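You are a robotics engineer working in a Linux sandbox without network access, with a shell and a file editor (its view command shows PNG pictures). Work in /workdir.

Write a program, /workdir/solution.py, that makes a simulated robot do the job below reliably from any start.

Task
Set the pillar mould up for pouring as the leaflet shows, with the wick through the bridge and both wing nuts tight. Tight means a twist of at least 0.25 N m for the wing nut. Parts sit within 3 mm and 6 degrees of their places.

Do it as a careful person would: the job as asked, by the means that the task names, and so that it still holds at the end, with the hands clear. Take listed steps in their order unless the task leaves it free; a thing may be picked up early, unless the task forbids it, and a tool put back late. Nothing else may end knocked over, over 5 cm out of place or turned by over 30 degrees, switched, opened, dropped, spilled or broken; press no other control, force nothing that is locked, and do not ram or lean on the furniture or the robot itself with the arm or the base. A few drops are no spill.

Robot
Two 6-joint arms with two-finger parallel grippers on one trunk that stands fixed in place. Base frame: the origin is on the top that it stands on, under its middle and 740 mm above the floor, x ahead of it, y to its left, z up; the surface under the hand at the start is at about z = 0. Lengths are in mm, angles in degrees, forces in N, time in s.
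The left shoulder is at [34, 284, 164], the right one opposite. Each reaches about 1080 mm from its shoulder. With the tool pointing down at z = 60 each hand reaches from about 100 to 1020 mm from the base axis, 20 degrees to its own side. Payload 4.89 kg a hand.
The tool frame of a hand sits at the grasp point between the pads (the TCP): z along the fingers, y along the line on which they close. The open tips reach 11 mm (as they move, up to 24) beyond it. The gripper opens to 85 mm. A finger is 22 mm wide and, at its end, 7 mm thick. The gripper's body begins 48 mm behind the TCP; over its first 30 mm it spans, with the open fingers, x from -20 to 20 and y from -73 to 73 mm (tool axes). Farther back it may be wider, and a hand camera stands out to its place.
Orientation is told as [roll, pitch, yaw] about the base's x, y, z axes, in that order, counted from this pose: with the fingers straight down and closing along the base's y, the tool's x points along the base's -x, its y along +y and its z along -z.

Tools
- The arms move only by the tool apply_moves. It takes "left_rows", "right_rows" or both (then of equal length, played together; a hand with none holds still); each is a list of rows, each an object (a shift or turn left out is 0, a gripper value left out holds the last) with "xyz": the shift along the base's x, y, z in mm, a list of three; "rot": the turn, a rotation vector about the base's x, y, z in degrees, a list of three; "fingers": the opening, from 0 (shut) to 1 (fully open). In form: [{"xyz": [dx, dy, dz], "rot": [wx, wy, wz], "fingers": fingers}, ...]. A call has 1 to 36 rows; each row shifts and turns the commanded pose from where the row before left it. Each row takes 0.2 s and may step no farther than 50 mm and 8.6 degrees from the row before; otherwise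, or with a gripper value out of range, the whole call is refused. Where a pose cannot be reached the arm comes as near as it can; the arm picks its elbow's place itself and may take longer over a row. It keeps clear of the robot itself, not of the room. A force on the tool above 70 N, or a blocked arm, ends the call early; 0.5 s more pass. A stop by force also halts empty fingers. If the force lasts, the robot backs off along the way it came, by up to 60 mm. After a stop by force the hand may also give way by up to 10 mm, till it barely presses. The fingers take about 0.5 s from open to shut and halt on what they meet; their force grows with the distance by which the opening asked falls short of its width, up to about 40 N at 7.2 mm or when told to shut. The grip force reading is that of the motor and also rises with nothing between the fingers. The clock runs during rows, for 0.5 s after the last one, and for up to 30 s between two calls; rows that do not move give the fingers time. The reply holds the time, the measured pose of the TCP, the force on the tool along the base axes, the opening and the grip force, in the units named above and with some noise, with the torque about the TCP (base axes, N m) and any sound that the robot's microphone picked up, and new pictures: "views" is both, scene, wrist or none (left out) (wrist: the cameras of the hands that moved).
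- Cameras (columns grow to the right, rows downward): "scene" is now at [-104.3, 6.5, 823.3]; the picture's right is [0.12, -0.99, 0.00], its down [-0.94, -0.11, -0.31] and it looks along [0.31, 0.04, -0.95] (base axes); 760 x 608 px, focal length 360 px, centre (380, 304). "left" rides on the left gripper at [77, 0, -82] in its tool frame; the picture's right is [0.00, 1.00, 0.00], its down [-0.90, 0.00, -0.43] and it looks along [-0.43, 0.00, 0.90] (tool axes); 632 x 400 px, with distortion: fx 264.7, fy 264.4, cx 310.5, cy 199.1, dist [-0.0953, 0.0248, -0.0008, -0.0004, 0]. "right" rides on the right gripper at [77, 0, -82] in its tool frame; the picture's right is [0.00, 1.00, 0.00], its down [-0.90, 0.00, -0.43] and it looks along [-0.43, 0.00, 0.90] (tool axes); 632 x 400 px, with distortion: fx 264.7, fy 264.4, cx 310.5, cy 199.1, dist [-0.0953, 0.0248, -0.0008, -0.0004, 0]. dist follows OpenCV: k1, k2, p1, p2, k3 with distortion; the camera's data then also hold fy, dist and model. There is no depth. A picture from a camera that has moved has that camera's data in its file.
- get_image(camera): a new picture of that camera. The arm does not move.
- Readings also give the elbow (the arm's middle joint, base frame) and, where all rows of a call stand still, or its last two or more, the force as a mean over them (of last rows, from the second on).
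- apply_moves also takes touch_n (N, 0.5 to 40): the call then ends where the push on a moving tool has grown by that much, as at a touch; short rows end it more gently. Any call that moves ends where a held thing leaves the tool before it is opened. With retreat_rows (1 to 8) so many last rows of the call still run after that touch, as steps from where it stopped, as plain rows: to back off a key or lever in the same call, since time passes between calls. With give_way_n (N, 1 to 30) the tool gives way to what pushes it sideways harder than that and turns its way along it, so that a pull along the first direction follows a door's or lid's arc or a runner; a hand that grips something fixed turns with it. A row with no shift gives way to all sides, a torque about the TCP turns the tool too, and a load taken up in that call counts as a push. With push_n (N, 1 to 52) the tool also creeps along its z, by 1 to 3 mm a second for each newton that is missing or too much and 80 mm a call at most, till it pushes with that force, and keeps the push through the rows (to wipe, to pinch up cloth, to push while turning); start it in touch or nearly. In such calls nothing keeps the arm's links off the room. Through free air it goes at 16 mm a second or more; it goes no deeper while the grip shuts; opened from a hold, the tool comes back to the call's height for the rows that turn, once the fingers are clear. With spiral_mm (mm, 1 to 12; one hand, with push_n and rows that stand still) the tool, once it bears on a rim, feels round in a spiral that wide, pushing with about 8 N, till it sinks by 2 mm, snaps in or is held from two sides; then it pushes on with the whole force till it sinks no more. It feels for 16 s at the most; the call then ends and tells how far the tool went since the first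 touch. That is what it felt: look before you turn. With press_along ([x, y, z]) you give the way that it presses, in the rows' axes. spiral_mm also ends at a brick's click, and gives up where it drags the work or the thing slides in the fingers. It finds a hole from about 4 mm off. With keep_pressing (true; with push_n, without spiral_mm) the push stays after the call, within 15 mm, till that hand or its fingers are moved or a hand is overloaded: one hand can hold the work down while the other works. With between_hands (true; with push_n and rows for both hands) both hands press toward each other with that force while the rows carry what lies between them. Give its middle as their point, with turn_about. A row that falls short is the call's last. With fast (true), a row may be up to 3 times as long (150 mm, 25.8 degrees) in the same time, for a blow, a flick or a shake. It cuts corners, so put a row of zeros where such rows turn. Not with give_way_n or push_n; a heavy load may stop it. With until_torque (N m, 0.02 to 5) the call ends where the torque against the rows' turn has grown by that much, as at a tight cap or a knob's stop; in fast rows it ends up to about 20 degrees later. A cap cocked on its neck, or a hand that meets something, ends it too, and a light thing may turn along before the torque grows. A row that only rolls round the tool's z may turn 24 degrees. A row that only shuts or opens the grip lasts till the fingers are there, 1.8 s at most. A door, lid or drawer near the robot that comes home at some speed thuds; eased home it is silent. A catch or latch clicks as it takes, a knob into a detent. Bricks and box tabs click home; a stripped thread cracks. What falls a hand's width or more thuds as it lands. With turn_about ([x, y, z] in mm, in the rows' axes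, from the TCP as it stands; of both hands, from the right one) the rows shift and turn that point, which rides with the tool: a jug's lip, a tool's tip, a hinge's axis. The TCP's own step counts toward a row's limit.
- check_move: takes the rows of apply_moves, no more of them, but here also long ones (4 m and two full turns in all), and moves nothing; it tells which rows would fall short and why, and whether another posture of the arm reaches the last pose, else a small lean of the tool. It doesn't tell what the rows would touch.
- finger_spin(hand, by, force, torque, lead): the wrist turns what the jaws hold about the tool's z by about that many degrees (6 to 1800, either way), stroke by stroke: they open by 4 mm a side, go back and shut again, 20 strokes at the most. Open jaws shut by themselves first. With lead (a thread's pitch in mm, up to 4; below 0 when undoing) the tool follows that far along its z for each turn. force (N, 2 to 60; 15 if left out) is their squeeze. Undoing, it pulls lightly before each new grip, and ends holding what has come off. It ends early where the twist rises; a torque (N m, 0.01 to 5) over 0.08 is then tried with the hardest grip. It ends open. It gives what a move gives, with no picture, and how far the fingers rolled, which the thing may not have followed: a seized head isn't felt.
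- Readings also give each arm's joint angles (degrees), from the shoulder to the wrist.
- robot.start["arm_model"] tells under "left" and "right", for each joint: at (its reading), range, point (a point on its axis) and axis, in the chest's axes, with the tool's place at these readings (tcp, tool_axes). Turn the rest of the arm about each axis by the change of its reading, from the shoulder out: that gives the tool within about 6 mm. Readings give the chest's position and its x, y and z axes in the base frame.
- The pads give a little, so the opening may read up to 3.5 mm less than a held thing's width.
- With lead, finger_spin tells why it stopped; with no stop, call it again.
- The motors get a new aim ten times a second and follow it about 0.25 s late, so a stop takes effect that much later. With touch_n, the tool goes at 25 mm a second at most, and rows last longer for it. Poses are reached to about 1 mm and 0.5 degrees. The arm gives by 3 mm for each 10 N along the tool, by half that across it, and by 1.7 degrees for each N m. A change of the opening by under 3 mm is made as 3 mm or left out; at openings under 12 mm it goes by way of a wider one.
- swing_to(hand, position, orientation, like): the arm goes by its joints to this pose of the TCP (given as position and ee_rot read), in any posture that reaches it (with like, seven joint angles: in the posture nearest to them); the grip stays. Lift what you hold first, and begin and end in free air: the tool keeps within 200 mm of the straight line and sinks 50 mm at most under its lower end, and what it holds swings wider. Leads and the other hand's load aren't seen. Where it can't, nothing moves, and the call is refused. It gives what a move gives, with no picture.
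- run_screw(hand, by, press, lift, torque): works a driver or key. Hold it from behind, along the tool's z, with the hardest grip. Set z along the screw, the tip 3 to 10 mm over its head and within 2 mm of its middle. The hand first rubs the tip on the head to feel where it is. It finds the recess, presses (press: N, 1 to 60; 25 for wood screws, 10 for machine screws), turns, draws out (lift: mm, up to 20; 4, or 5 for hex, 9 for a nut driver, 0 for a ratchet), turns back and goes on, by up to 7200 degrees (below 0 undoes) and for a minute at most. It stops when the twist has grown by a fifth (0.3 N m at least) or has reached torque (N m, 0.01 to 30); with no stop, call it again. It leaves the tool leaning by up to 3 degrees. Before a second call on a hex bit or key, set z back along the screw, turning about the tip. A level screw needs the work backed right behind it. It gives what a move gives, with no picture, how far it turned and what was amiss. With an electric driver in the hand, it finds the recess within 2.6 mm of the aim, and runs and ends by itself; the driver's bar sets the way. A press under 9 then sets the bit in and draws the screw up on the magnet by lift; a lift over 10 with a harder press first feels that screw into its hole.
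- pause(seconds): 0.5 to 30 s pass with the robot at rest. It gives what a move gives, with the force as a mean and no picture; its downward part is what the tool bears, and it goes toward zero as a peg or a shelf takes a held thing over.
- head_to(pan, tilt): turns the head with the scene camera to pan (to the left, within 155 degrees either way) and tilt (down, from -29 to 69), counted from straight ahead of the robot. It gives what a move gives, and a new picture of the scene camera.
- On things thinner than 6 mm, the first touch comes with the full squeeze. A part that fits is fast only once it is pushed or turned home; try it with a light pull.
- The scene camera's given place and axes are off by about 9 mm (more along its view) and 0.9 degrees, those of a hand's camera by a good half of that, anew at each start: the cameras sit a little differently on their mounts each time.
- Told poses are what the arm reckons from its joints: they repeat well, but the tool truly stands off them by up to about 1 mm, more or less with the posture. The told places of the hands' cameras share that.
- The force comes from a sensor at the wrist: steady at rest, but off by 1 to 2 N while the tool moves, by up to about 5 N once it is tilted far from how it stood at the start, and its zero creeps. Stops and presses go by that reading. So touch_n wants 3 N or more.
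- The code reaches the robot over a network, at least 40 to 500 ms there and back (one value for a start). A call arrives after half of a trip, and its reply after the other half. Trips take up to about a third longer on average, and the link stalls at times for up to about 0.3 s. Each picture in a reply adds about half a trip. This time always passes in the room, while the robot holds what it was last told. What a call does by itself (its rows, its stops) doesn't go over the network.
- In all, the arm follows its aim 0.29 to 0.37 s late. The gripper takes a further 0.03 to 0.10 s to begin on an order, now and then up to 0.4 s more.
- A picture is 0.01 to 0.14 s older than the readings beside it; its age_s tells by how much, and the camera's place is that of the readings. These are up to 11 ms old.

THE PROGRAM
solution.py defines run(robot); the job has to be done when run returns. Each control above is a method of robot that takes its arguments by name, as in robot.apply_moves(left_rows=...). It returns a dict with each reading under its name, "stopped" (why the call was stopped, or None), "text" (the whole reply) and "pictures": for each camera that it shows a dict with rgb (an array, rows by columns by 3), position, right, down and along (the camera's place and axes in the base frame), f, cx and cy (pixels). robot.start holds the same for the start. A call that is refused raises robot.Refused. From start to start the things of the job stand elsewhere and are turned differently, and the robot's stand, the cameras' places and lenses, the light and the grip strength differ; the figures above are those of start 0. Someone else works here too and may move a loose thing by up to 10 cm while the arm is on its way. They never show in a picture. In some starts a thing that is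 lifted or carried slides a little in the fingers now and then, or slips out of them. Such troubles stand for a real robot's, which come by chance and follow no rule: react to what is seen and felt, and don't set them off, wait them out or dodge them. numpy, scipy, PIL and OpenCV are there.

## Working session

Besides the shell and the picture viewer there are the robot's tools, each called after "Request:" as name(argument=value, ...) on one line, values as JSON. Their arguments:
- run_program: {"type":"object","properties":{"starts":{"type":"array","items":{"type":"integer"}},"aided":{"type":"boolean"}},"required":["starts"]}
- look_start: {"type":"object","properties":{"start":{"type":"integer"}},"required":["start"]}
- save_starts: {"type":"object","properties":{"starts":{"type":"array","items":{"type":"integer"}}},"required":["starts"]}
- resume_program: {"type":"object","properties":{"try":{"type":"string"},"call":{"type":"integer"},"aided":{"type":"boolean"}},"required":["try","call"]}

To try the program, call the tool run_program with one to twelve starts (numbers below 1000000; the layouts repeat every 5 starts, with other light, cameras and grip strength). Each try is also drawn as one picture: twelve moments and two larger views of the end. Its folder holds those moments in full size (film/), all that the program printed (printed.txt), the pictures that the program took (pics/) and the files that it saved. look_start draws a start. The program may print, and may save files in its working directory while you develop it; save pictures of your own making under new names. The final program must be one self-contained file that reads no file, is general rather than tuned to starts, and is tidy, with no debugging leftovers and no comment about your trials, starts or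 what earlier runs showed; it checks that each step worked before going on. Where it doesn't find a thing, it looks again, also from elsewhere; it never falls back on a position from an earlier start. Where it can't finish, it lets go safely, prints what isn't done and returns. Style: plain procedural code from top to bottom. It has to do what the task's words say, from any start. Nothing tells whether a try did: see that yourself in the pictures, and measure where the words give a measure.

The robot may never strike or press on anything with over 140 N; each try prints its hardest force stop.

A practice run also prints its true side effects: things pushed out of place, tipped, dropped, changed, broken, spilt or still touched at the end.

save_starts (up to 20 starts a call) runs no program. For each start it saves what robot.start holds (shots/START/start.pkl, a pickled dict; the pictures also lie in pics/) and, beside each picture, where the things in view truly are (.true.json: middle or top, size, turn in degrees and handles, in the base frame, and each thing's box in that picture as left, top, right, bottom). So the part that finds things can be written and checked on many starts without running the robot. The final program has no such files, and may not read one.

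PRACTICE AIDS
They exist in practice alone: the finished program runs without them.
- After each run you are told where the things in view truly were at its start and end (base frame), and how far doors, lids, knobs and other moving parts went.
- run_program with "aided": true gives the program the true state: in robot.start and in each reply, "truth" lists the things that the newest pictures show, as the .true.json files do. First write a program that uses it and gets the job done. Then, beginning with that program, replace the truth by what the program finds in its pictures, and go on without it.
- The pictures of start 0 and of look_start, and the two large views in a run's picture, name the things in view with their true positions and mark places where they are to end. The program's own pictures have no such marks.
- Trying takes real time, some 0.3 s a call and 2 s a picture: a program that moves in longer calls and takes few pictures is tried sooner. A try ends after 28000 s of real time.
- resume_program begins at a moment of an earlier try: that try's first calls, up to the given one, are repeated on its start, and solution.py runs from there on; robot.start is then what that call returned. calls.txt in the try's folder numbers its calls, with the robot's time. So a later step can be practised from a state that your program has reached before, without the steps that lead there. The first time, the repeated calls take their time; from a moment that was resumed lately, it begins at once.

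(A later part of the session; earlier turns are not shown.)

```bash
cd /workdir; cat dev/p2.py
```

```text
# ---------------------------------------------------------------- moving

CAMERA_AT = np.array([-77.0, 0.0, 81.8])
STILL = {'xyz': [0, 0, 0]}
TRAVEL_Z = 280
READY = (280, 100, 400, 0)
WAY_TO_PARK = ((260, 286, 520, 0), (180, 249, 520, 0), (97, 244, 520, 0), (4, 249, 520, -45), (-74, 300, 520, -90))


def reading(name):
    return np.array(state['reply'][state['hand'] + '_' + name], float)


def hand_pose():
    turn = Rotation.from_euler('xyz', reading('ee_rot'), degrees=True).as_rotvec(degrees=True)
    return frame(reading('position') - state['bias'].get(state['hand'], 0), turn)


def own(x, y, z, yaw):
    """An upright hand pose, with y and yaw counted toward the working arm's own side."""
    side = SIDE[state['hand']]
    return spot(x, side * y, z, side * yaw)


def wrist_middle():
    return -57 * SIDE[state['hand']]


def wrist_turn(pose):
    """How far the wrist has to roll from the middle of its range for this pose."""
    return wrap(heading(pose) - wrist_middle())


def raised(pose, by):
    return spot(0, 0, by) @ pose


def at_height(pose, z):
    return raised(pose, z - pose[2, 3])


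def by_air(start, end):
    """The corners of a way from start to end that passes over everything."""
    if apart(start, end) < 15 and abs(wrist_turn(end) - wrist_turn(start)) < 10:
        return [end]
    return [at_height(start, max(start[2, 3], TRAVEL_Z)), at_height(end, max(end[2, 3], TRAVEL_Z)), end]


def rows_through(poses, step=45, swing=8):
    rows = []
    for start, end in zip([hand_pose(), *poses], poses):
        shift, roll = end[:3, 3] - start[:3, 3], wrist_turn(end) - wrist_turn(start)
        lean = rotvec(spot(0, 0, 0, -roll) @ end @ inv(start))
        n = 1 + int(max(np.linalg.norm(shift) / step, np.hypot(roll, np.linalg.norm(lean)) / swing))
        turns = [spot(0, 0, 0, roll * t) @ frame(turn=lean * t) for t in np.linspace(0, 1, n + 1)]
        rows += [{'xyz': (shift / n).tolist(), 'rot': rotvec(b @ inv(a)).tolist()} for a, b in zip(turns, turns[1:])]
        rows.append(STILL)
    return rows


def reachable(*poses):
    rows = [row for row in rows_through(poses, 1000, 90) if row is not STILL]
    return 'every row is in reach' in state['robot'].check_move(**{state['hand'] + '_rows': rows})['text']


def play(rows, views='none', **options):
    """Runs the rows, and tells whether they ran to their end."""
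    for i in range(0, len(rows), 36):
        state['reply'] = state['robot'].apply_moves(**{state['hand'] + '_rows': rows[i:i + 36]}, **options,
                                                    views=views if i + 36 >= len(rows) else 'none')
        if state['reply']['stopped']:
            return False
    return True


def go(*poses, opening=None, step=45, within=5, **options):
    rows = rows_through(poses, step)
    if opening is not None:
        rows[0] = dict(rows[0], fingers=opening / 85)
    if not play(rows + [STILL] * ('views' in options), **options):
        raise RuntimeError('the arm was stopped on its way: ' + state['reply']['stopped'])
    if np.linalg.norm((hand_pose() - poses[-1])[:3, 3]) > within:
        raise RuntimeError('the arm fell short')


def look(*poses, **options):
    """Goes through the poses, as near as the arm can, and takes a picture with the hand's camera."""
    go(*poses or [hand_pose()], views='wrist', within=60, **options)
    return make_view(state['reply']['pictures'][state['hand']], state['hand'], hand_pose(), reading('gripper_width'))


def settle(pose):
    for _ in range(4):
        miss = inv(pose) @ hand_pose()
        if np.linalg.norm(miss[:3, 3]) > 0.3 or np.linalg.norm(rotvec(miss)) > 0.25:
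            go(pose, step=10)


def grip(opening):
    play([{'fingers': opening / 85}, STILL, STILL])


def sink(z, push):
    """Goes gently down to the height z, or till it has met the push."""
    depth = round(hand_pose()[2, 3] - z)
    play([{'xyz': [0, 0, -1]}] * depth, touch_n=push)


def rise():
    start = hand_pose()
    go(at_height(start, max(start[2, 3], TRAVEL_Z)), step=25)


def change_hands():
    rise()
    go(own(*READY), *(own(*corner) for corner in WAY_TO_PARK), opening=85)
    state['hand'] = 'left' if state['hand'] == 'right' else 'right'
    go(*(own(*corner) for corner in WAY_TO_PARK[::-1]), own(*READY))


def clearance(pose, opening, lumps):
    """The least gap between the lumps and a hand that comes straight down to this pose."""
    points = carry(inv(pose), np.vstack(lumps))
    return min(np.c_[lump.min(axis=0) - points, (points - lump.max(axis=0))[:, :2]].max(axis=1).min()
               for lump in hand_lumps(opening))


# ---------------------------------------------------------------- carrying low over the table

PACE = 5
# The foot of the robot's mast, its arm bases, the table's near edge, and the room that is left to the leaflet.
KEEP_OUT = ([brick((-100, 55), (-35, 35), (0, 115)), brick((-200, 10), (-600, 600), (0, 45))]
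            + [carry(spot(60, y, 0), drum(80, 0, 70)) for y in (420, -420)]
            + [brick((315 + z // 2, 700), (-600, 600), (0, z)) for z in range(30, 300, 30)])


def cells(points, corner):
    return np.int32(np.round((points[..., :2] - corner) / PACE))


def relief(lumps, ground, margin, corner, size):
    """A map by x and y of the heights that have to be cleared, with each lump widened by the margin."""
    heights = np.full(size, ground, np.float32)
    for lump in sorted(lumps, key=lambda lump: height([lump])):
        cv2.fillConvexPoly(heights, cv2.convexHull(cells(lump, corner)[:, ::-1].copy()), float(max(ground, height([lump]))))
    return cv2.dilate(heights, cv2.getStructuringElement(cv2.MORPH_ELLIPSE, (2 * margin // PACE + 1,) * 2))


def cloud(lumps):
    """Points all through the lumps."""
    t = np.linspace(0, 1, 11)[:, None, None, None]
    return np.unique(np.vstack([(t * lump + (1 - t) * lump[:, None]).reshape(-1, 3) for lump in lumps]).round(), axis=0)


def least_heights(heights, body):
    """For each place of the map, how high the body has to be held to clear it."""
    at = -cells(body, 0)
    reach = abs(at).max()
    depths = np.full((2 * reach + 1,) * 2, -1e4)
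    np.maximum.at(depths, tuple((at + reach).T), -body[:, 2])
    return ndimage.grey_dilation(heights, footprint=depths > -1e4, structure=depths, mode='nearest')


def cheapest_way(toll, start, goal):
    """The cells from start to goal through a grid by yaw, x and y with the least toll in all."""
    index = np.arange(toll.size).reshape(toll.shape)
    toll = np.pad(toll[1:-1, 1:-1, 1:-1], 1, constant_values=1e6).ravel()
    steps = np.array([(1, 0, 0), (0, 1, 0), (0, 0, 1), (0, 1, 1), (0, 1, -1)])
    a = np.tile(index.ravel(), len(steps))
    b = np.concatenate([np.roll(index, step, (0, 1, 2)).ravel() for step in steps])
    costs = np.repeat(np.linalg.norm(steps, axis=1), index.size) * (toll[a] + toll[b]) + 8 * abs(toll[a] - toll[b])
    _, onward = dijkstra(csr_matrix((costs, (a, b))), False, index[tuple(goal)], return_predecessors=True)
    way = [index[tuple(start)]]
    while onward[way[-1]] >= 0:
        way.append(onward[way[-1]])
    return np.array(np.unravel_index(way, index.shape)).T


def low_way(kind, goal):
    """The corners of a way to over the goal on which the held part stays as low as the other things allow."""
    start = hand_pose()
    lean = inv(spot(*start[:3, 3], heading(start))) @ start
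    body = carry(lean, cloud(hand_lumps(reading('gripper_width')) + bulk(kind, state['held'])))
    ends = np.array([start[:2, 3], goal[:2, 3]])
    corner = ends.min(axis=0) - 150
    heights = relief(standing_bulk() + KEEP_OUT, state['ground'], 12, corner, cells(ends.max(axis=0) + 150, corner))
    rolls = np.array([wrist_turn(start), wrist_turn(goal)])
    grid = np.arange(max(rolls.min() - 60, -170), min(rolls.max() + 60, 170), 8)
    needs = 8 + np.array([least_heights(heights, carry(spot(0, 0, 0, wrist_middle() + roll), body)) for roll in grid])
    turns = [1 + np.argmin(abs(grid[1:-1] - roll)) for roll in rolls]
    toll = 1 + np.maximum(needs - needs.min(), ndimage.gaussian_filter(needs - needs.min(), 1)) / 15
    way = cheapest_way(toll, *np.c_[turns, cells(ends, corner)])
    poses = [start, *(spot(*corner + PACE * cell[1:], 0, wrist_middle() + grid[cell[0]]) @ lean for cell in way[3:-1:3]), goal]
    levels = [needs[tuple(way[3 * i:3 * i + 4].T)].max() for i in range(len(poses) - 1)]
    return [at_height(pose, z) for z, pair in zip(levels, zip(poses, poses[1:])) for pose in pair]


def bring(kind, goal):
    """Carries the held part, slowly and by touch, to over the goal."""
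    way = low_way(kind, goal)
    if not reachable(*way[::1 + len(way) // 24], way[-1]):
        way = by_air(hand_pose(), way[-1])
    rows = [row for row in rows_through(way, 22) if np.linalg.norm([*row['xyz'], *row.get('rot', [])]) > 0.5]
    if not play(rows, touch_n=10):
        raise RuntimeError('the arm was stopped on its way: ' + state['reply']['stopped'])


# ---------------------------------------------------------------- finding the stand and the parts

BOARD_Z = 12
STAND_AREA = (40, -200), (340, 200)
OVERVIEWS = ((230, 0, 290, 0), (250, -50, 330, 20), (200, 50, 290, -25))
AROUND_STAND = ((20, 0, 200, 0), (20, 40, 190, 50), (10, -70, 200, 0), (30, -50, 240, -45), (0, -10, 190, -90))
SURVEYS = ((150, -230, 290, -90), (240, -270, 290, -70), (90, -200, 300, -110), (230, -40, 300, -15))


def look_from(place):
    """Takes a picture from one of the overviews or surveys, and keeps the first one from there to compare with."""
    view = look(*by_air(hand_pose(), own(*place)), opening=85)
    state['earlier'].setdefault((state['hand'], place), view)
    return view


def mounted_bulk():
    return [lump for kind, seat in state['mounted'] for lump in bulk(kind, state['stand'] @ seat)]


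def standing_bulk():
    return bulk('stand', state['stand']) + mounted_bulk() + state['loose']


def alike(kind, pose, before):
    """Of the poses in which a part looks the same, the one that is turned most like the pose before."""
    turn = wrap(heading(before) - heading(pose))
    return pose @ spot(0, 0, 0, turn - wrap(turn, {'shell': 360, 'stand': 180, 'bridge': 180, 'nut': 180}.get(kind, 1)))


def calibrate():
    """Finds the stand, and from several views of it how this hand's camera really sits."""
    hand = state['hand']
    for overview in OVERVIEWS:
        state['eye'][hand] = np.eye(4)
        view = look_from(overview)
        state['white'][hand] = white_of(view)
        for guess in candidates('stand', [view], *STAND_AREA, 0)[:1]:
            state['stand'] = guess
            poses = [frame(guess[:3, 3]) @ own(*offset) for offset in AROUND_STAND]
            views = [look(pose) for pose in poses if reachable(pose)]
            if len(views) < 4:
                continue
            for edges, reaches in ((PLATE, (14, 8, 4)), (None, (4, 3, 2, 1.5))):
                state['stand'], merit = fit('stand', state['stand'], views, level_spread('stand', 10),
                                            reaches=reaches, eye_spread=(5, 5, 8, 1, 1, 1), edges=edges)
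            if merit > 0.65:
                return
    raise RuntimeError('the stand was not found')


def follow_stand(view, others=()):
    """Brings the stand's pose up to date from a view. Tells whether the stand is still about where it was."""
    before = state['stand']
    pose, merit = fit('stand', before, [view], level_spread('stand', 0.7), mounted_bulk() + list(others), reaches=(2, 1.5))
    shifted, better = fit('stand', before, [view], level_spread('stand', 3), mounted_bulk() + list(others), reaches=(7, 4, 2.5, 1.5))
    if better > merit + 0.12:
        pose, merit = shifted, better
    if merit < 0.45:
        for overview in OVERVIEWS:
            view = look(*by_air(hand_pose(), own(*overview)))
            for pose in find('stand', [view], *STAND_AREA)[:1]:
                state['stand'] = alike('stand', pose, before)
                return False
        raise RuntimeError('the stand was not found')
    state['stand'] = pose
    return apart(pose, before) < 5


def survey(wanted, looks):
    """Looks over the side across from the working arm for a loose part. Gives the view and the part's pose.

    Notes the bulk of the other loose parts, and the height of those that it didn't see.
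    """
    side = SIDE[state['hand']]
    low, high = (-40, min(90 * side, -430 * side)), (340, max(90 * side, -430 * side))
    left_to_do = Counter(kind for kind, _ in STEPS[len(state['mounted']):])
    for place in SURVEYS[:looks]:
        view = look_from(place)
        lumps = bulk('stand', state['stand']) + mounted_bulk()
        loose = [(kind, part) for kind in left_to_do for part in find(kind, [view], low, high, lumps)]
        for kind, part in sorted(loose, key=lambda pair: apart(pair[1], state['stand'])):
            if kind == wanted:
                unseen = left_to_do - Counter(other for other, _ in loose)
                state['ground'] = BOARD_Z + max([8] + [height(SHAPES[other]['bulk']) for other in unseen])
                state['loose'] = [lump for other, at in loose if at is not part for lump in bulk(other, at)]
                return view, part
    return None


def seek(kind, looks):
    """Finds a loose part with the hand that can reach it."""
    found = survey(kind, looks)
    if not found:
        change_hands()
        found = survey(kind, len(SURVEYS))
    if not found:
        raise RuntimeError('it was not found standing anywhere')
    return found


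# ---------------------------------------------------------------- the job

STEPS = [('seal', spot(0, 0, 14)), ('wick', spot(0, 0, 31)), ('shell', spot(0, 0, 17, 90)), ('shell', spot(0, 0, 17, -90)),
         ('band', spot(0, 0, 61)), ('collar', spot(0, 0, 99)), ('bridge', spot(0, 0, 121)),
         ('nut', spot(POST_X, 0, 136)), ('nut', spot(-POST_X, 0, 136))]
ROUND = range(0, 360, 15)
# grasp: the TCP in the part's frame, at one of the yaws; open, shut, free: the openings to come in, hold and let go;
# slide: how far the part tends to shift, tilt and twist between the pads; entry: the height of its foot where it can
# first touch; pushes: the forces that it may be lowered with.
HOLDS = {
    'seal': dict(grasp=(0, 0, 33), yaws=ROUND, open=58, shut=38, free=54, slide=(1, 3, 0), entry=24.5, pushes=(4, 4)),
    'wick': dict(grasp=(0, 0, 107), yaws=ROUND, open=30, shut=0, free=20, slide=(0.3, 1, 0), entry=35, pushes=(4,)),
    'shell': dict(grasp=(22, 0, 104), yaws=(90, -90), open=24, shut=0, free=9.5, slide=(0.5, 0, 1), entry=35, pushes=(4, 4)),
    'band': dict(grasp=(0, 0, 25), yaws=ROUND, open=74, shut=52, free=74, slide=(1, 3, 0), entry=107, pushes=(4, 8)),
    'collar': dict(grasp=(0, 0, 23), yaws=ROUND, open=74, shut=52, free=74, slide=(1, 3, 0), entry=107, pushes=(4, 8)),
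    'bridge': dict(grasp=(0, 0, 25.5), yaws=(0, 180), open=40, shut=0, free=40, slide=(1, 3, 0), entry=142, pushes=(4, 8, 12)),
    'nut': dict(grasp=(0, 0, 26), yaws=(0, 180), open=36, shut=0, free=46, slide=(1, 3, 10), entry=142, pushes=(4, 8, 12)),
}
NUT_DOWN_Z = 129
LOWEST_OVER_WICK = 92.5


def stroke_start():
    return wrist_middle() + 120


def seats_for(kind, seat, held):
    """The ways that the held part may sit on its seat with the hand clear of the posts, the easiest for the wrist first."""
    if kind in ('shell', 'bridge'):
        yaws = (0, 180) if kind == 'bridge' else (0,)
    else:
        hand_yaws = {'seal': (42, 138, -42, -138), 'wick': (42, 138, -42, -138), 'band': (0, 180), 'collar': (0, 180),
                     'nut': [stroke_start() - heading(state['stand'])]}[kind]
        yaws = [yaw - heading(inv(held)) for yaw in hand_yaws]
    return sorted((seat @ spot(0, 0, 0, yaw) for yaw in yaws), key=lambda s: abs(wrist_turn(state['stand'] @ s @ inv(held))))


def plan(kind, part, seat):
    """Chooses a grasp that is clear of the other things and in reach, both at the part and at its seat."""
    hold, lumps, options = HOLDS[kind], standing_bulk(), []
    for yaw in hold['yaws']:
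        for lean in (0, 5, -5, 10, -10):
            grasp = spot(*hold['grasp'], yaw) @ frame(turn=(0, lean, 0))
            gap = clearance(part @ grasp, hold['open'], lumps)
            awkward = abs(wrap(heading(part @ grasp) + 90 * SIDE[state['hand']]))
            if gap > -3:
                options.append((awkward + 12 * abs(lean) + 10 * max(0, 15 - gap), grasp))
    for _, grasp in sorted(options, key=lambda pair: pair[0])[:30]:
        for way in seats_for(kind, seat, inv(grasp))[:2]:
            if reachable(*by_air(hand_pose(), part @ grasp), *by_air(part @ grasp, state['stand'] @ way @ grasp)):
                return grasp, way
    raise RuntimeError('there is no clear way to take it')


def refit(kind, part, view, limit):
    pose, merit = fit(kind, part, [view], level_spread(kind, 2))
    if merit < 0.75 * SHAPES[kind]['enough'] or apart(pose, part) > limit:
        raise RuntimeError('it is not where it was seen')
    return pose


def holding(kind):
    return HOLDS[kind]['shut'] + 1.2 < reading('gripper_width') < HOLDS[kind]['open'] - 8


def pick(kind, seat, looks):
    """Takes a loose part up. Gives the way that it is to sit on its seat."""
    hold = HOLDS[kind]
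    first, part = seek(kind, looks)
    grasp, way = plan(kind, part, seat)
    above = at_height(part @ grasp, max(175, (part @ grasp)[2, 3] + 90))
    asides = [above @ spot(x, y, 0) for x, y in ((25, 40), (25, -40), (-20, 40), (-20, -40))]
    aside = next((pose for pose in asides if reachable(*by_air(hand_pose(), pose))), above)
    far = look(*by_air(hand_pose(), aside), opening=hold['open'])
    guesses = [alike(kind, guess, part) for z in SHAPES[kind]['floors']
               for guess in candidates(kind, [first, far], part[:2, 3] - 15, part[:2, 3] + 15, z)[:1]]
    if not guesses:
        raise RuntimeError('it is not where it was seen')
    near = look(above, raised(guesses[0] @ grasp, 35))
    part, _ = max((fit(kind, guess, [first, far, near], level_spread(kind, 4)) for guess in guesses), key=lambda pair: pair[1])
    part = refit(kind, part, near, 4)
    go(raised(part @ grasp, 35))
    part = refit(kind, part, look(part @ grasp, step=5, touch_n=8), 3)
    settle(part @ grasp)
    state['taken'], state['held'] = (kind, hand_pose()), inv(grasp)
    grip(hold['shut'])
    view = look()
    if not holding(kind):
        raise RuntimeError('the fingers closed on nothing')
    held = inv(view['pose']) @ part
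    held[1, 3] = inv(grasp)[1, 3]
    part = view['pose'] @ held
    if len(SHAPES[kind]['yaws']) > 1:
        part, _ = fit(kind, part, [view], (0.5, 0.3, 0, 0, 0, 3), pivot=view['pose'], reaches=(3, 2, 1.5))
    state['held'], state['outline'] = inv(view['pose']) @ part, outline(kind, part, view)
    state['highest'] = state['held'][2, 3]
    return way


def follow_held(kind, view):
    """Brings the held part's pose in the hand up to date from a view: it may have slid."""
    if not holding(kind):
        raise RuntimeError('it slipped out of the fingers')
    shift, lean, twist = HOLDS[kind]['slide']
    state['held'][2, 3] = min(state['held'][2, 3], state['highest'])
    pivot, fits = view['pose'] @ spot(*state['held'][:2, 3], -18), []
    for drop, turn in ((0, 0), (2.5, 0), (5, 0), (0, 2.3 * lean), (0, -2.3 * lean)):
        guess = pivot @ frame((0, 0, -drop), (0, turn, 0)) @ inv(pivot) @ view['pose'] @ state['held']
        pose, merit = fit(kind, guess, [view], (shift, 0.3, 1, 0, lean, twist), pivot=pivot, edges=state['outline'])
        fits.append((merit - 0.01 * drop - 0.005 * abs(turn), pose))
    merit, pose = max(fits, key=lambda pair: pair[0])
    if merit > 0.3:
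        state['held'] = inv(view['pose']) @ pose
    if tilt(state['held']) > 13:
        raise RuntimeError('it has turned in the fingers')


def hand_for(seat):
    return state['stand'] @ seat @ inv(state['held'])


def above_seat(seat):
    return hand_pose()[2, 3] - hand_for(seat)[2, 3]


def lower_onto(kind, seat, slack):
    """From just over its seat, lowers the held part by touch. Tells whether it went home, to within the slack."""
    if kind == 'shell':
        sink(hand_for(seat)[2, 3] + 13, 4)
        if above_seat(seat) > 15:
            return False
        go(at_height(hand_for(seat @ spot(-0.3, 0, 0)), hand_pose()[2, 3]), step=1)
    lowest = max(hand_for(seat)[2, 3] - 4, LOWEST_OVER_WICK if kind == 'band' else 0)
    for push in HOLDS[kind]['pushes']:
        sink(lowest, push)
        if above_seat(seat) < 2.5 or hand_pose()[2, 3] < lowest + 1:
            return True
    follow_held(kind, look())
    lean = (hand_pose() @ state['held'])[:2, 2]
    if kind == 'seal' and np.linalg.norm(lean) > 0.06:
        low_side = lean / np.linalg.norm(lean)
        go(spot(*(2.5 * low_side), 0.5) @ hand_pose(), step=1)
        play([{'xyz': [*(-0.4 * low_side), -1]}] * 6, touch_n=10)
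        sink(hand_pose()[2, 3] - 3, 8)
        follow_held(kind, look())
        slack = max(slack, 4)
    return above_seat(seat) < slack


def aim(kind, view):
    """Tells whether the held part and the stand are known well enough from this view to go on."""
    follow_held(kind, view)
    return follow_stand(view, bulk(kind, view['pose'] @ state['held']))


def put(kind, seat):
    """Sets the held part on its seat and opens the fingers. A shell comes in from its own side."""
    beside, entry = (at_height(seat @ spot(gap * (kind == 'shell'), 0, 0), HOLDS[kind]['entry'] + 7) for gap in (25, 3))
    arrived = False
    for slack in (2.5, 3, 4, 5, 5):
        if not arrived:
            bring(kind, hand_for(beside))
            arrived = aim(kind, look())
        if arrived:
            go(at_height(hand_for(entry), max(hand_pose()[2, 3], hand_for(entry)[2, 3])), step=5)
            arrived = aim(kind, look(hand_for(entry), step=5, touch_n=8))
        if arrived:
            settle(hand_for(entry))
            if lower_onto(kind, seat, slack):
                grip(HOLDS[kind]['free'])
                state['taken'], state['half turns'] = None, 0
                return
            go(raised(hand_pose(), 8), step=4)
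    raise RuntimeError('it would not go onto its seat')


def seated(kind, seat):
    """Draws the hand back and looks, if need be from several sides, whether the part sits on its seat."""
    go(raised(hand_pose(), 15), step=5)
    seats = [seat]
    if kind == 'nut':
        seats = [at_height(seat, z) @ spot(0, 0, 0, yaw) for z in (NUT_DOWN_Z, seat[2, 3]) for yaw in range(0, 180, 15)]
    middle = (state['stand'] @ seat)[:2, 3]
    yaws = [heading(hand_pose()), *(wrist_middle() + turn for turn in (-50, 50))]
    for yaw in yaws:
        view = look(*by_air(hand_pose(), spot(*middle, 200, yaw)), step=25)
        follow_stand(view, bulk(kind, state['stand'] @ seat))
        lumps = mounted_bulk() + [carry(state['stand'], post) for post in POSTS]
        places = [state['stand'] @ way for way in seats]
        fits = [fit(kind, place, [view], level_spread(kind, 1.5, 1.5), lumps) for place in places]
        for place, (pose, merit) in zip(places, fits):
            if merit > 0.8 * SHAPES[kind]['enough'] and np.linalg.norm((pose - place)[:3, 3]) < 3:
                return True
    return False


def roll(angle, stride, shift=(0, 0, 0)):
    n = 1 + int(abs(angle) / stride)
    return [{'xyz': [float(d) / n for d in shift], 'rot': [0, 0, angle / n]}] * n


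def tighten(seat):
    """Runs a nut on its stud down by half turns and tightens it."""
    post, drift, free = (state['stand'] @ seat)[:2, 3], np.zeros(2), HOLDS['nut']['free']
    for stroke in range(16):
        z = max(seat[2, 3] + HOLDS['nut']['grasp'][2] - 0.625 * state['half turns'], 157)
        if stroke:
            play([{'fingers': free / 85}] + roll(120 - wrist_turn(hand_pose()), 23))
        elif apart(hand_pose(), state['stand'] @ seat) > 8 or hand_pose()[2, 3] > z + 10:
            go(*by_air(hand_pose(), spot(*post, z + 30, stroke_start())), opening=free)
            sink(z, 6)
        go(spot(*post, z, stroke_start()))
        idle = reading('torque')[2]
        press = {'xyz': [0, 0, -1 if stroke == 0 else 0]}
        if not play([{'fingers': 0}, press] + roll(-180, 15.1, (*drift, -0.625 * (z > 157))), until_torque=0.2):
            break
        state['half turns'] += 1
        drift = np.clip(drift + 0.08 * reading('wrist_force')[:2], -3, 3)
    else:
        grip(free)
        raise RuntimeError('the nut does not bind')
    pressed = False
    while wrist_turn(hand_pose()) > -165:
        play(roll(-4, 2.1))
        twist = reading('torque')[2] - idle
        if twist > 0.2 and not pressed:
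            pressed = play([{'xyz': [0, 0, -1]}] * 4)
        if twist > 0.62:
            break
    play(roll(6, 3.1) + [{'xyz': [0, 0, 4 * pressed]}])
    grip(free)
    if twist <= 0.62 or state['half turns'] < 7:
        raise RuntimeError('the nut did not come tight')
    print(f'nut: tightened to {twist:.2f} N m')


def let_go():
    """Puts whatever the hand holds back where it was taken from, and draws the hand up."""
    if state['taken'] and holding(state['taken'][0]):
        kind, pose = state['taken']
        bring(kind, pose)
        sink(pose[2, 3] - 4, 4)
        grip(HOLDS[kind]['open'])
    state['taken'] = None
    rise()


def mount(kind, seat):
    """Does one step of the leaflet. After a trouble it looks at how things stand and goes on from there."""
    state['half turns'] = 0
    for attempt in range(7):
        try:
            if attempt:
                let_go()
            if not (attempt and seated(kind, seat)):
                put(kind, pick(kind, seat, len(SURVEYS) if attempt else 2))
            if kind == 'nut':
                tighten(seat)
            if not seated(kind, seat):
                raise RuntimeError('it does not sit on its seat')
            state['mounted'].append((kind, seat))
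            return
        except (RuntimeError, state['robot'].Refused) as trouble:
            print(f'{kind}: {trouble}')
    raise RuntimeError(f'the {kind} could not be mounted')


def get_ready():
    """Brings the hands away from the wall, and lets each find the stand. Ends with the left arm parked."""
    for hand in ('left', 'right'):
        state['hand'] = hand
        state['bias'][hand] = carry(hand_pose(), CAMERA_AT) - state['robot'].start['pictures'][hand]['position']
        play([{'xyz': [-5, 0, 8]}] * 4, touch_n=10)
        go(at_height(spot(-40, 0, 0) @ hand_pose(), 400))
    go(*(own(*corner) for corner in WAY_TO_PARK))
    state['hand'] = 'left'
    go(own(*READY))
    calibrate()
    change_hands()
    calibrate()


def run(robot):
    state.update(robot=robot, reply=robot.start, bias={}, eye={}, white={}, earlier={}, mounted=[], loose=[], taken=None)
    try:
        get_ready()
        for kind, seat in STEPS:
            mount(kind, seat)
        print('The mould is set up and both wing nuts are tight.')
    except (RuntimeError, robot.Refused) as trouble:
        print(f'Stopped: {trouble}. Not done:', ', '.join(kind for kind, _ in STEPS[len(state['mounted']):]))
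    with suppress(RuntimeError, robot.Refused):
        let_go()
        go(own(*READY), opening=85)
```

```bash
cd /workdir; cat dev/tail.py; cat dev/mk.sh; cat dev/ed.py; cat dev/res.py; cat dev/d2.py; cat dev/t24.py; cat dev/x2.py; ls runs | tail -70 | tr '\n' ' '
```

```text
# ======== development hooks
import pickle as _pk, sys as _sys
np.set_printoptions(precision=1, suppress=True, linewidth=200)
_FULL = {'stand': 'mould stand', 'seal': 'pink mould seal', 'wick': 'long wick', 'shell': 'mould shell', 'band': 'orange clamp', 'collar': 'blue pouring', 'bridge': 'wick bridge', 'nut': 'wing nut'}
_D = {'n': 0, 'truth': None, 'log': open('log.txt', 'w'), 'kind': 'stand'}
def _log(*a): print(*a, file=_D['log'], flush=True)
def _true(kind, near):
    out = []
    for t in _D['truth'] or []:
        if _FULL[kind] in t['name']:
            a = t['yaw']; p = np.array(t['centre'][:2] + [t['foot_top_z'][0]])
            if kind == 'shell': a += 90; p = p - 13.65 * np.array([np.cos(np.radians(a)), np.sin(np.radians(a)), 0])
            out.append((spot(*p, a), t['tilt']))
    return min(out, key=lambda o: np.linalg.norm((o[0] - near)[:3, 3])) if out else None
_look, _fit, _play, _mount, _held, _plan = look, fit, play, mount, follow_held, plan
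def look(*a, **k):
    v = _look(*a, **k); r = state['reply']; tag = _sys._getframe(1).f_code.co_name.strip('<>'); _D['truth'] = r.get('truth')
    name = '%03d_%s_%s' % (_D['n'], _D['kind'], tag); _D['n'] += 1
    _pk.dump({'pic': r['pictures'][state['hand']], 'pose': v['pose'], 'truth': r.get('truth'), 'w': float(v['opening']), 'h': state['hand'],
              'state': {k: state.get(k) for k in ('eye', 'white', 'stand', 'mounted', 'bias', 'held', 'outline', 'loose', 'ground')}}, open(name + '.pkl', 'wb'))
    _log('LOOK', name, 't', r['t'], v['pose'][:3, 3], 'yaw %.0f' % heading(v['pose']), 'w', v['opening'])
    return v
def fit(kind, guess, *a, **k):
    M, q = _fit(kind, guess, *a, **k); who = _sys._getframe(1).f_code.co_name
    if not {'find', 'seated', 'find_fallen'} & {who, _sys._getframe(2).f_code.co_name} or q > 0.35:
        t = _true(kind, M); d = inv(guess) @ M
        _log('   fit', who, kind, 'q %.2f' % q, M[:3, 3], 'moved', d[:3, 3], rotvec(d), '' if t is None else 'err %s yaw %.0f tilt %s' % ((M - t[0])[:3, 3], wrap(heading(M) - heading(t[0]), 180), t[1]))
    return M, q
def play(rows, **k):
    ok = _play(rows, **k); r = state['reply']; who = _sys._getframe(1).f_code.co_name
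    if who != 'go' or not ok or r.get('sound'): _log('  ', who, len(rows), 'ok' if ok else r['stopped'][:70], hand_pose()[:3, 3], 'yaw %.0f' % heading(hand_pose()), 'F', reading('wrist_force'), 'Tz %.2f' % reading('torque')[2], 'w', reading('gripper_width'), r.get('sound') or '')
    return ok
def follow_held(kind, view):
    try: _held(kind, view)
    finally:
        X = state['held']; t = _true(kind, view['pose'] @ X)
        _log('   HELD', kind, X[:3, 3], rotvec(X @ spot(0, 0, 0, -heading(X))), '' if t is None else 'true %s yaw %.0f tilt %s' % ((inv(view['pose']) @ t[0])[:3, 3], wrap(heading(t[0]) - heading(view['pose'])), t[1]))
def plan(kind, part, *a):
    g, w = _plan(kind, part, *a); _log('   PLAN', kind, 'yaw %.0f' % heading(part @ g), 'lean', rotvec(spot(0, 0, 0, -heading(g)) @ g), 'gap %.0f' % clearance(part @ g, HOLDS[kind]['open'], standing_bulk()))
    return g, w
def mount(kind, seat):
    _D['kind'] = kind; _log('=====', kind)
    _mount(kind, seat)
_print, _low, _reach = print, low_way, reachable
def print(*a, **k):
    _print(*a, **k)
    if 'file' not in k and 'tightened' not in str(a[0]): _print('TROUBLE (', *a, file=_D['log'], flush=True)
def low_way(kind, goal):
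    w = _low(kind, goal); foot = [round((p @ state['held'])[2, 3]) for p in w[::2]]
    _log('   WAY', kind, 'ground', state['ground'], foot); return w
def reachable(*p):
    ok = _reach(*p)
    if not ok and _sys._getframe(1).f_code.co_name == 'bring': _log('   WAY unreachable')
    return ok
cd /workdir/dev
if [ "$1" = clean ]; then cat p1.py p2.py | grep -v "state\['dbg'\]" > ../solution.py; else cat p1.py p2.py tail.py > ../solution.py; fi
python -m py_compile ../solution.py && echo built
class F:
    def __init__(s,p): s.p=p; s.s=open(p).read()
    def sub(s,a,b):
        assert s.s.count(a)==1,(s.s.count(a),a); s.s=s.s.replace(a,b)
    def block(s,a,b,new):
        i=s.s.index(a); j=s.s.index(b,i); s.s=s.s[:i]+new+s.s[j:]
    def save(s): open(s.p,'w').write(s.s)


def restore(robot, f):
    import glob
    d = _pk.load(open(glob.glob(f)[0], 'rb'))
    state.update(d['state']); state.update(robot=robot, reply=robot.start, hand=d['h'], taken=None)
    return d
def tr(kind):
    return [(t['centre'], t['tilt'], t['yaw']) for t in state['reply'].get('truth') or [] if _FULL[kind] in t['name']]
import glob,pickle,numpy as np,cv2,os,sys,time
import importlib
np.set_printoptions(precision=2,suppress=True,linewidth=200)
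import p1 as S
from p1 import *
state.update(eye={h:np.eye(4) for h in SIDE},white={})
FULL = {'stand': 'mould stand', 'seal': 'pink mould seal', 'wick': 'long wick', 'shell': 'mould shell', 'band': 'orange clamp', 'collar': 'blue pouring', 'bridge': 'wick bridge', 'nut': 'wing nut'}
def loadv(f):
    d=pickle.load(open(f,'rb'))
    if isinstance(d['pose'],tuple): T=np.eye(4); T[:3,3],T[:3,:3]=d['pose']; T=T@np.diag([-1,1,-1,1.])
    else: T=d['pose']
    v=make_view(d['pic'],d['h'],T,d['w']); v['truth']=d['truth']; v['name']=f; v['d']=d; return v
def views(run,tag,hand=None):
    vs=[loadv(f) for f in sorted(glob.glob(f'{run}/*_{tag}.pkl'))]
    return [v for v in vs if hand is None or v['hand']==hand]
def true(v,kind,near=None):
    out=[]
    for t in v['truth']:
        if FULL[kind] in t['name']:
            a=t['yaw']; p=np.array(t['centre'][:2]+[t['foot_top_z'][0]])
            if kind=='shell': a+=90; p=p-13.65*np.array([np.cos(np.radians(a)),np.sin(np.radians(a)),0])
            out.append(spot(*p,a))
    near=v['pose'] if near is None else near
    return sorted(out,key=lambda M:apart(M,near))
def p6(M): return np.r_[M[:3,3],rotvec(M)]
def draw(v,kind,M,others=(),s=4,half=70,centre=None):
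    E=SHAPES[kind]['edges']; P=carry(M,E[:,:3]); uv=project(v,P); seen=showing(E,(inv(M)@camera(v))[:3,3]-E[:,:3])
    vis=unhidden(v,skyline(v,[carry(M,B) for B in SHAPES[kind]['hides']]+list(others)),P)
    c=(uv.min(0)+uv.max(0))/2 if centre is None else centre
    A=np.array([[-s,0,(c[0]+half)*s],[0,-s,(c[1]+half)*s]])
    im=cv2.warpAffine(v['rgb'][:,:,::-1].clip(0,255).astype(np.uint8),A,(int(round(2*half*s)),int(round(2*half*s))),flags=cv2.INTER_CUBIC)
    for q,a,b in zip(uv,seen,vis):
        if a: cv2.circle(im,tuple(((A[:,:2]@q+A[:,2])*16).astype(int)),16,(0,255,0) if b else (0,0,255),-1,cv2.LINE_AA,4)
    return im
def sheet(ims,cols,out='/workdir/tmp/m.png'):
    ims=list(ims)
    while len(ims)%cols: ims.append(ims[0]*0)
    cv2.imwrite(out,np.vstack([np.hstack(ims[i:i+cols]) for i in range(0,len(ims),cols)]))
def setup(s):
    eyes=pickle.load(open('/workdir/dev/eyes.pkl','rb')); run=f'/workdir/runs/019_start{s}'
    for h in SIDE:
        state['eye'][h]=eyes[s,h]; state['white'][h]=white_of(views(run,'survey',h)[0])
    return run
def load(f):
    v=loadv(glob.glob(f)[0]); state.update({k:x for k,x in v['d']['state'].items() if x is not None}); return v
from d2 import *
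import itertools
ims=[]
fs=sorted(glob.glob('/workdir/runs/033_start*/*gallery.pkl'))
for i in range(0,len(fs),4):
    vs=[load(f) for f in fs[i:i+4]]; kind=os.path.basename(fs[i]).split('_')[1]
    t=max([t for t in vs[0]['truth'] if FULL[kind] in t['name']],key=lambda t:t['tilt'])
    t0=time.time(); pose,q=find_any_way_up(kind,vs[1:],np.array(t['centre'][:2])+(9,-12),(0,12),[]); n='fallen '+kind
    print(kind,'%.1fs q %.2f'%(time.time()-t0,q),carry(pose,SHAPES[n]['middle']),'tilt %.0f'%tilt(pose),'xz %.2f'%pose[2,0],t['centre'],t['tilt'])
    ims+=[draw(v,n,pose,s=300/(2*h),half=h) for v in vs[1:] for h in [30 if kind=='nut' else 60 if kind!='shell' else 75]]
sheet(ims,5)
def begin(robot):
    state.update(robot=robot, reply=robot.start, bias={}, eye={}, white={}, mounted=[], taken=None)
    for hand in ('left', 'right'):
        state['hand'] = hand
        state['bias'][hand] = carry(hand_pose(), CAMERA_AT) - robot.start['pictures'][hand]['position']
        play([{'xyz': [-5, 0, 8]}] * 4, touch_n=10)
        go(at_height(spot(-40, 0, 0) @ hand_pose(), 400))
    go(*(own(*corner) for corner in WAY_TO_PARK))
    state['hand'] = 'left'
    go(own(*READY)); calibrate(); change_hands(); calibrate()
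def gallery(x, y):
    for p in ((x + 30, y, 290, 0), (x + 10, y + 40, 190, 50), (x + 10, y - 50, 190, -50), (x - 10, y, 170, 0)):
        try: look(spot(*p), opening=85)
        except RuntimeError as e: print(e)
def run(robot):
    begin(robot)
    s = int(abs(robot.start['left_position'][0]) * 10) % 2
    order = [['wick', 'shell', 'seal'], ['shell', 'seal', 'wick']][s] + ['nut', 'collar', 'band']
    for n, kind in enumerate(order):
        _D['kind'] = kind
        y = (-50, 100, 30, -50, 100, 30)[n]; x = 275 if n < 3 else 260
        for h, v in ((30, 60), (140, 60), (140, 225), (250, 225)):
            try:
                pick(kind, dict(STEPS)[kind]); rise()
                z = h - state['held'][2, 3]; side = SIDE[state['hand']]
                H = hand_pose(); H[:3, 3] = x, y - side * (0.35 * v), z
                go(*by_air(hand_pose(), H))
                play([{'xyz': [0, side * v * 0.2, 0]}, {'xyz': [0, side * v * 0.2, 0], 'fingers': (reading('gripper_width') + 10) / 85}, {'xyz': [0, side * v * 0.2 * (h > 100), 0]}])
                rise(); look(spot(x + 30, y, 290, 0), opening=85)
                t = min([t for t in state['reply']['truth'] if _FULL[kind] in t['name']], key=lambda t: np.hypot(t['centre'][0] - x, t['centre'][1] - y))
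                print(kind, h, v, t['centre'], 'tilt', t['tilt'], t['foot_top_z'])
                if t['tilt'] > 10: gallery(*t['centre'][:2]); break
            except RuntimeError as e:
                print(kind, h, v, e); let_go(); break
        else:
            try:
                pick(kind, dict(STEPS)[kind]); state['taken'] = kind, FIRST[kind]; let_go()
            except Exception as e: print(kind, e)
FIRST = {}
_pick = pick
def pick(kind, seat):
    w = _pick(kind, seat); FIRST.setdefault(kind, state['taken'][1]); return w
002_start1 003_start0 004_start0 005_start0 006_start0 007_start0 008_start0 009_start0 010_start0 011_start0 012_start0 013_start0 014_start0 015_start0 016_start0 017_start0 018_start0 019_start1 019_start2 019_start3 019_start4 020_start5 021_start10 021_start11 021_start12 021_start13 021_start6 021_start7 021_start8 021_start9 022_start10 022_start7 022_start9 023_start9 024_start9 025_start7 026_start9 027_start9 028_start9 029_start7 030_start14 030_start15 030_start16 030_start17 030_start18 030_start19 030_start20 030_start21 030_start22 030_start23 030_start24 030_start9 031_start18 032_start18 033_start18 033_start3 033_start4 034_start4 035_start10 035_start18 035_start19 035_start21 035_start22 
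```

```bash
cd /workdir; sh dev/mk.sh
```

```text
built
```

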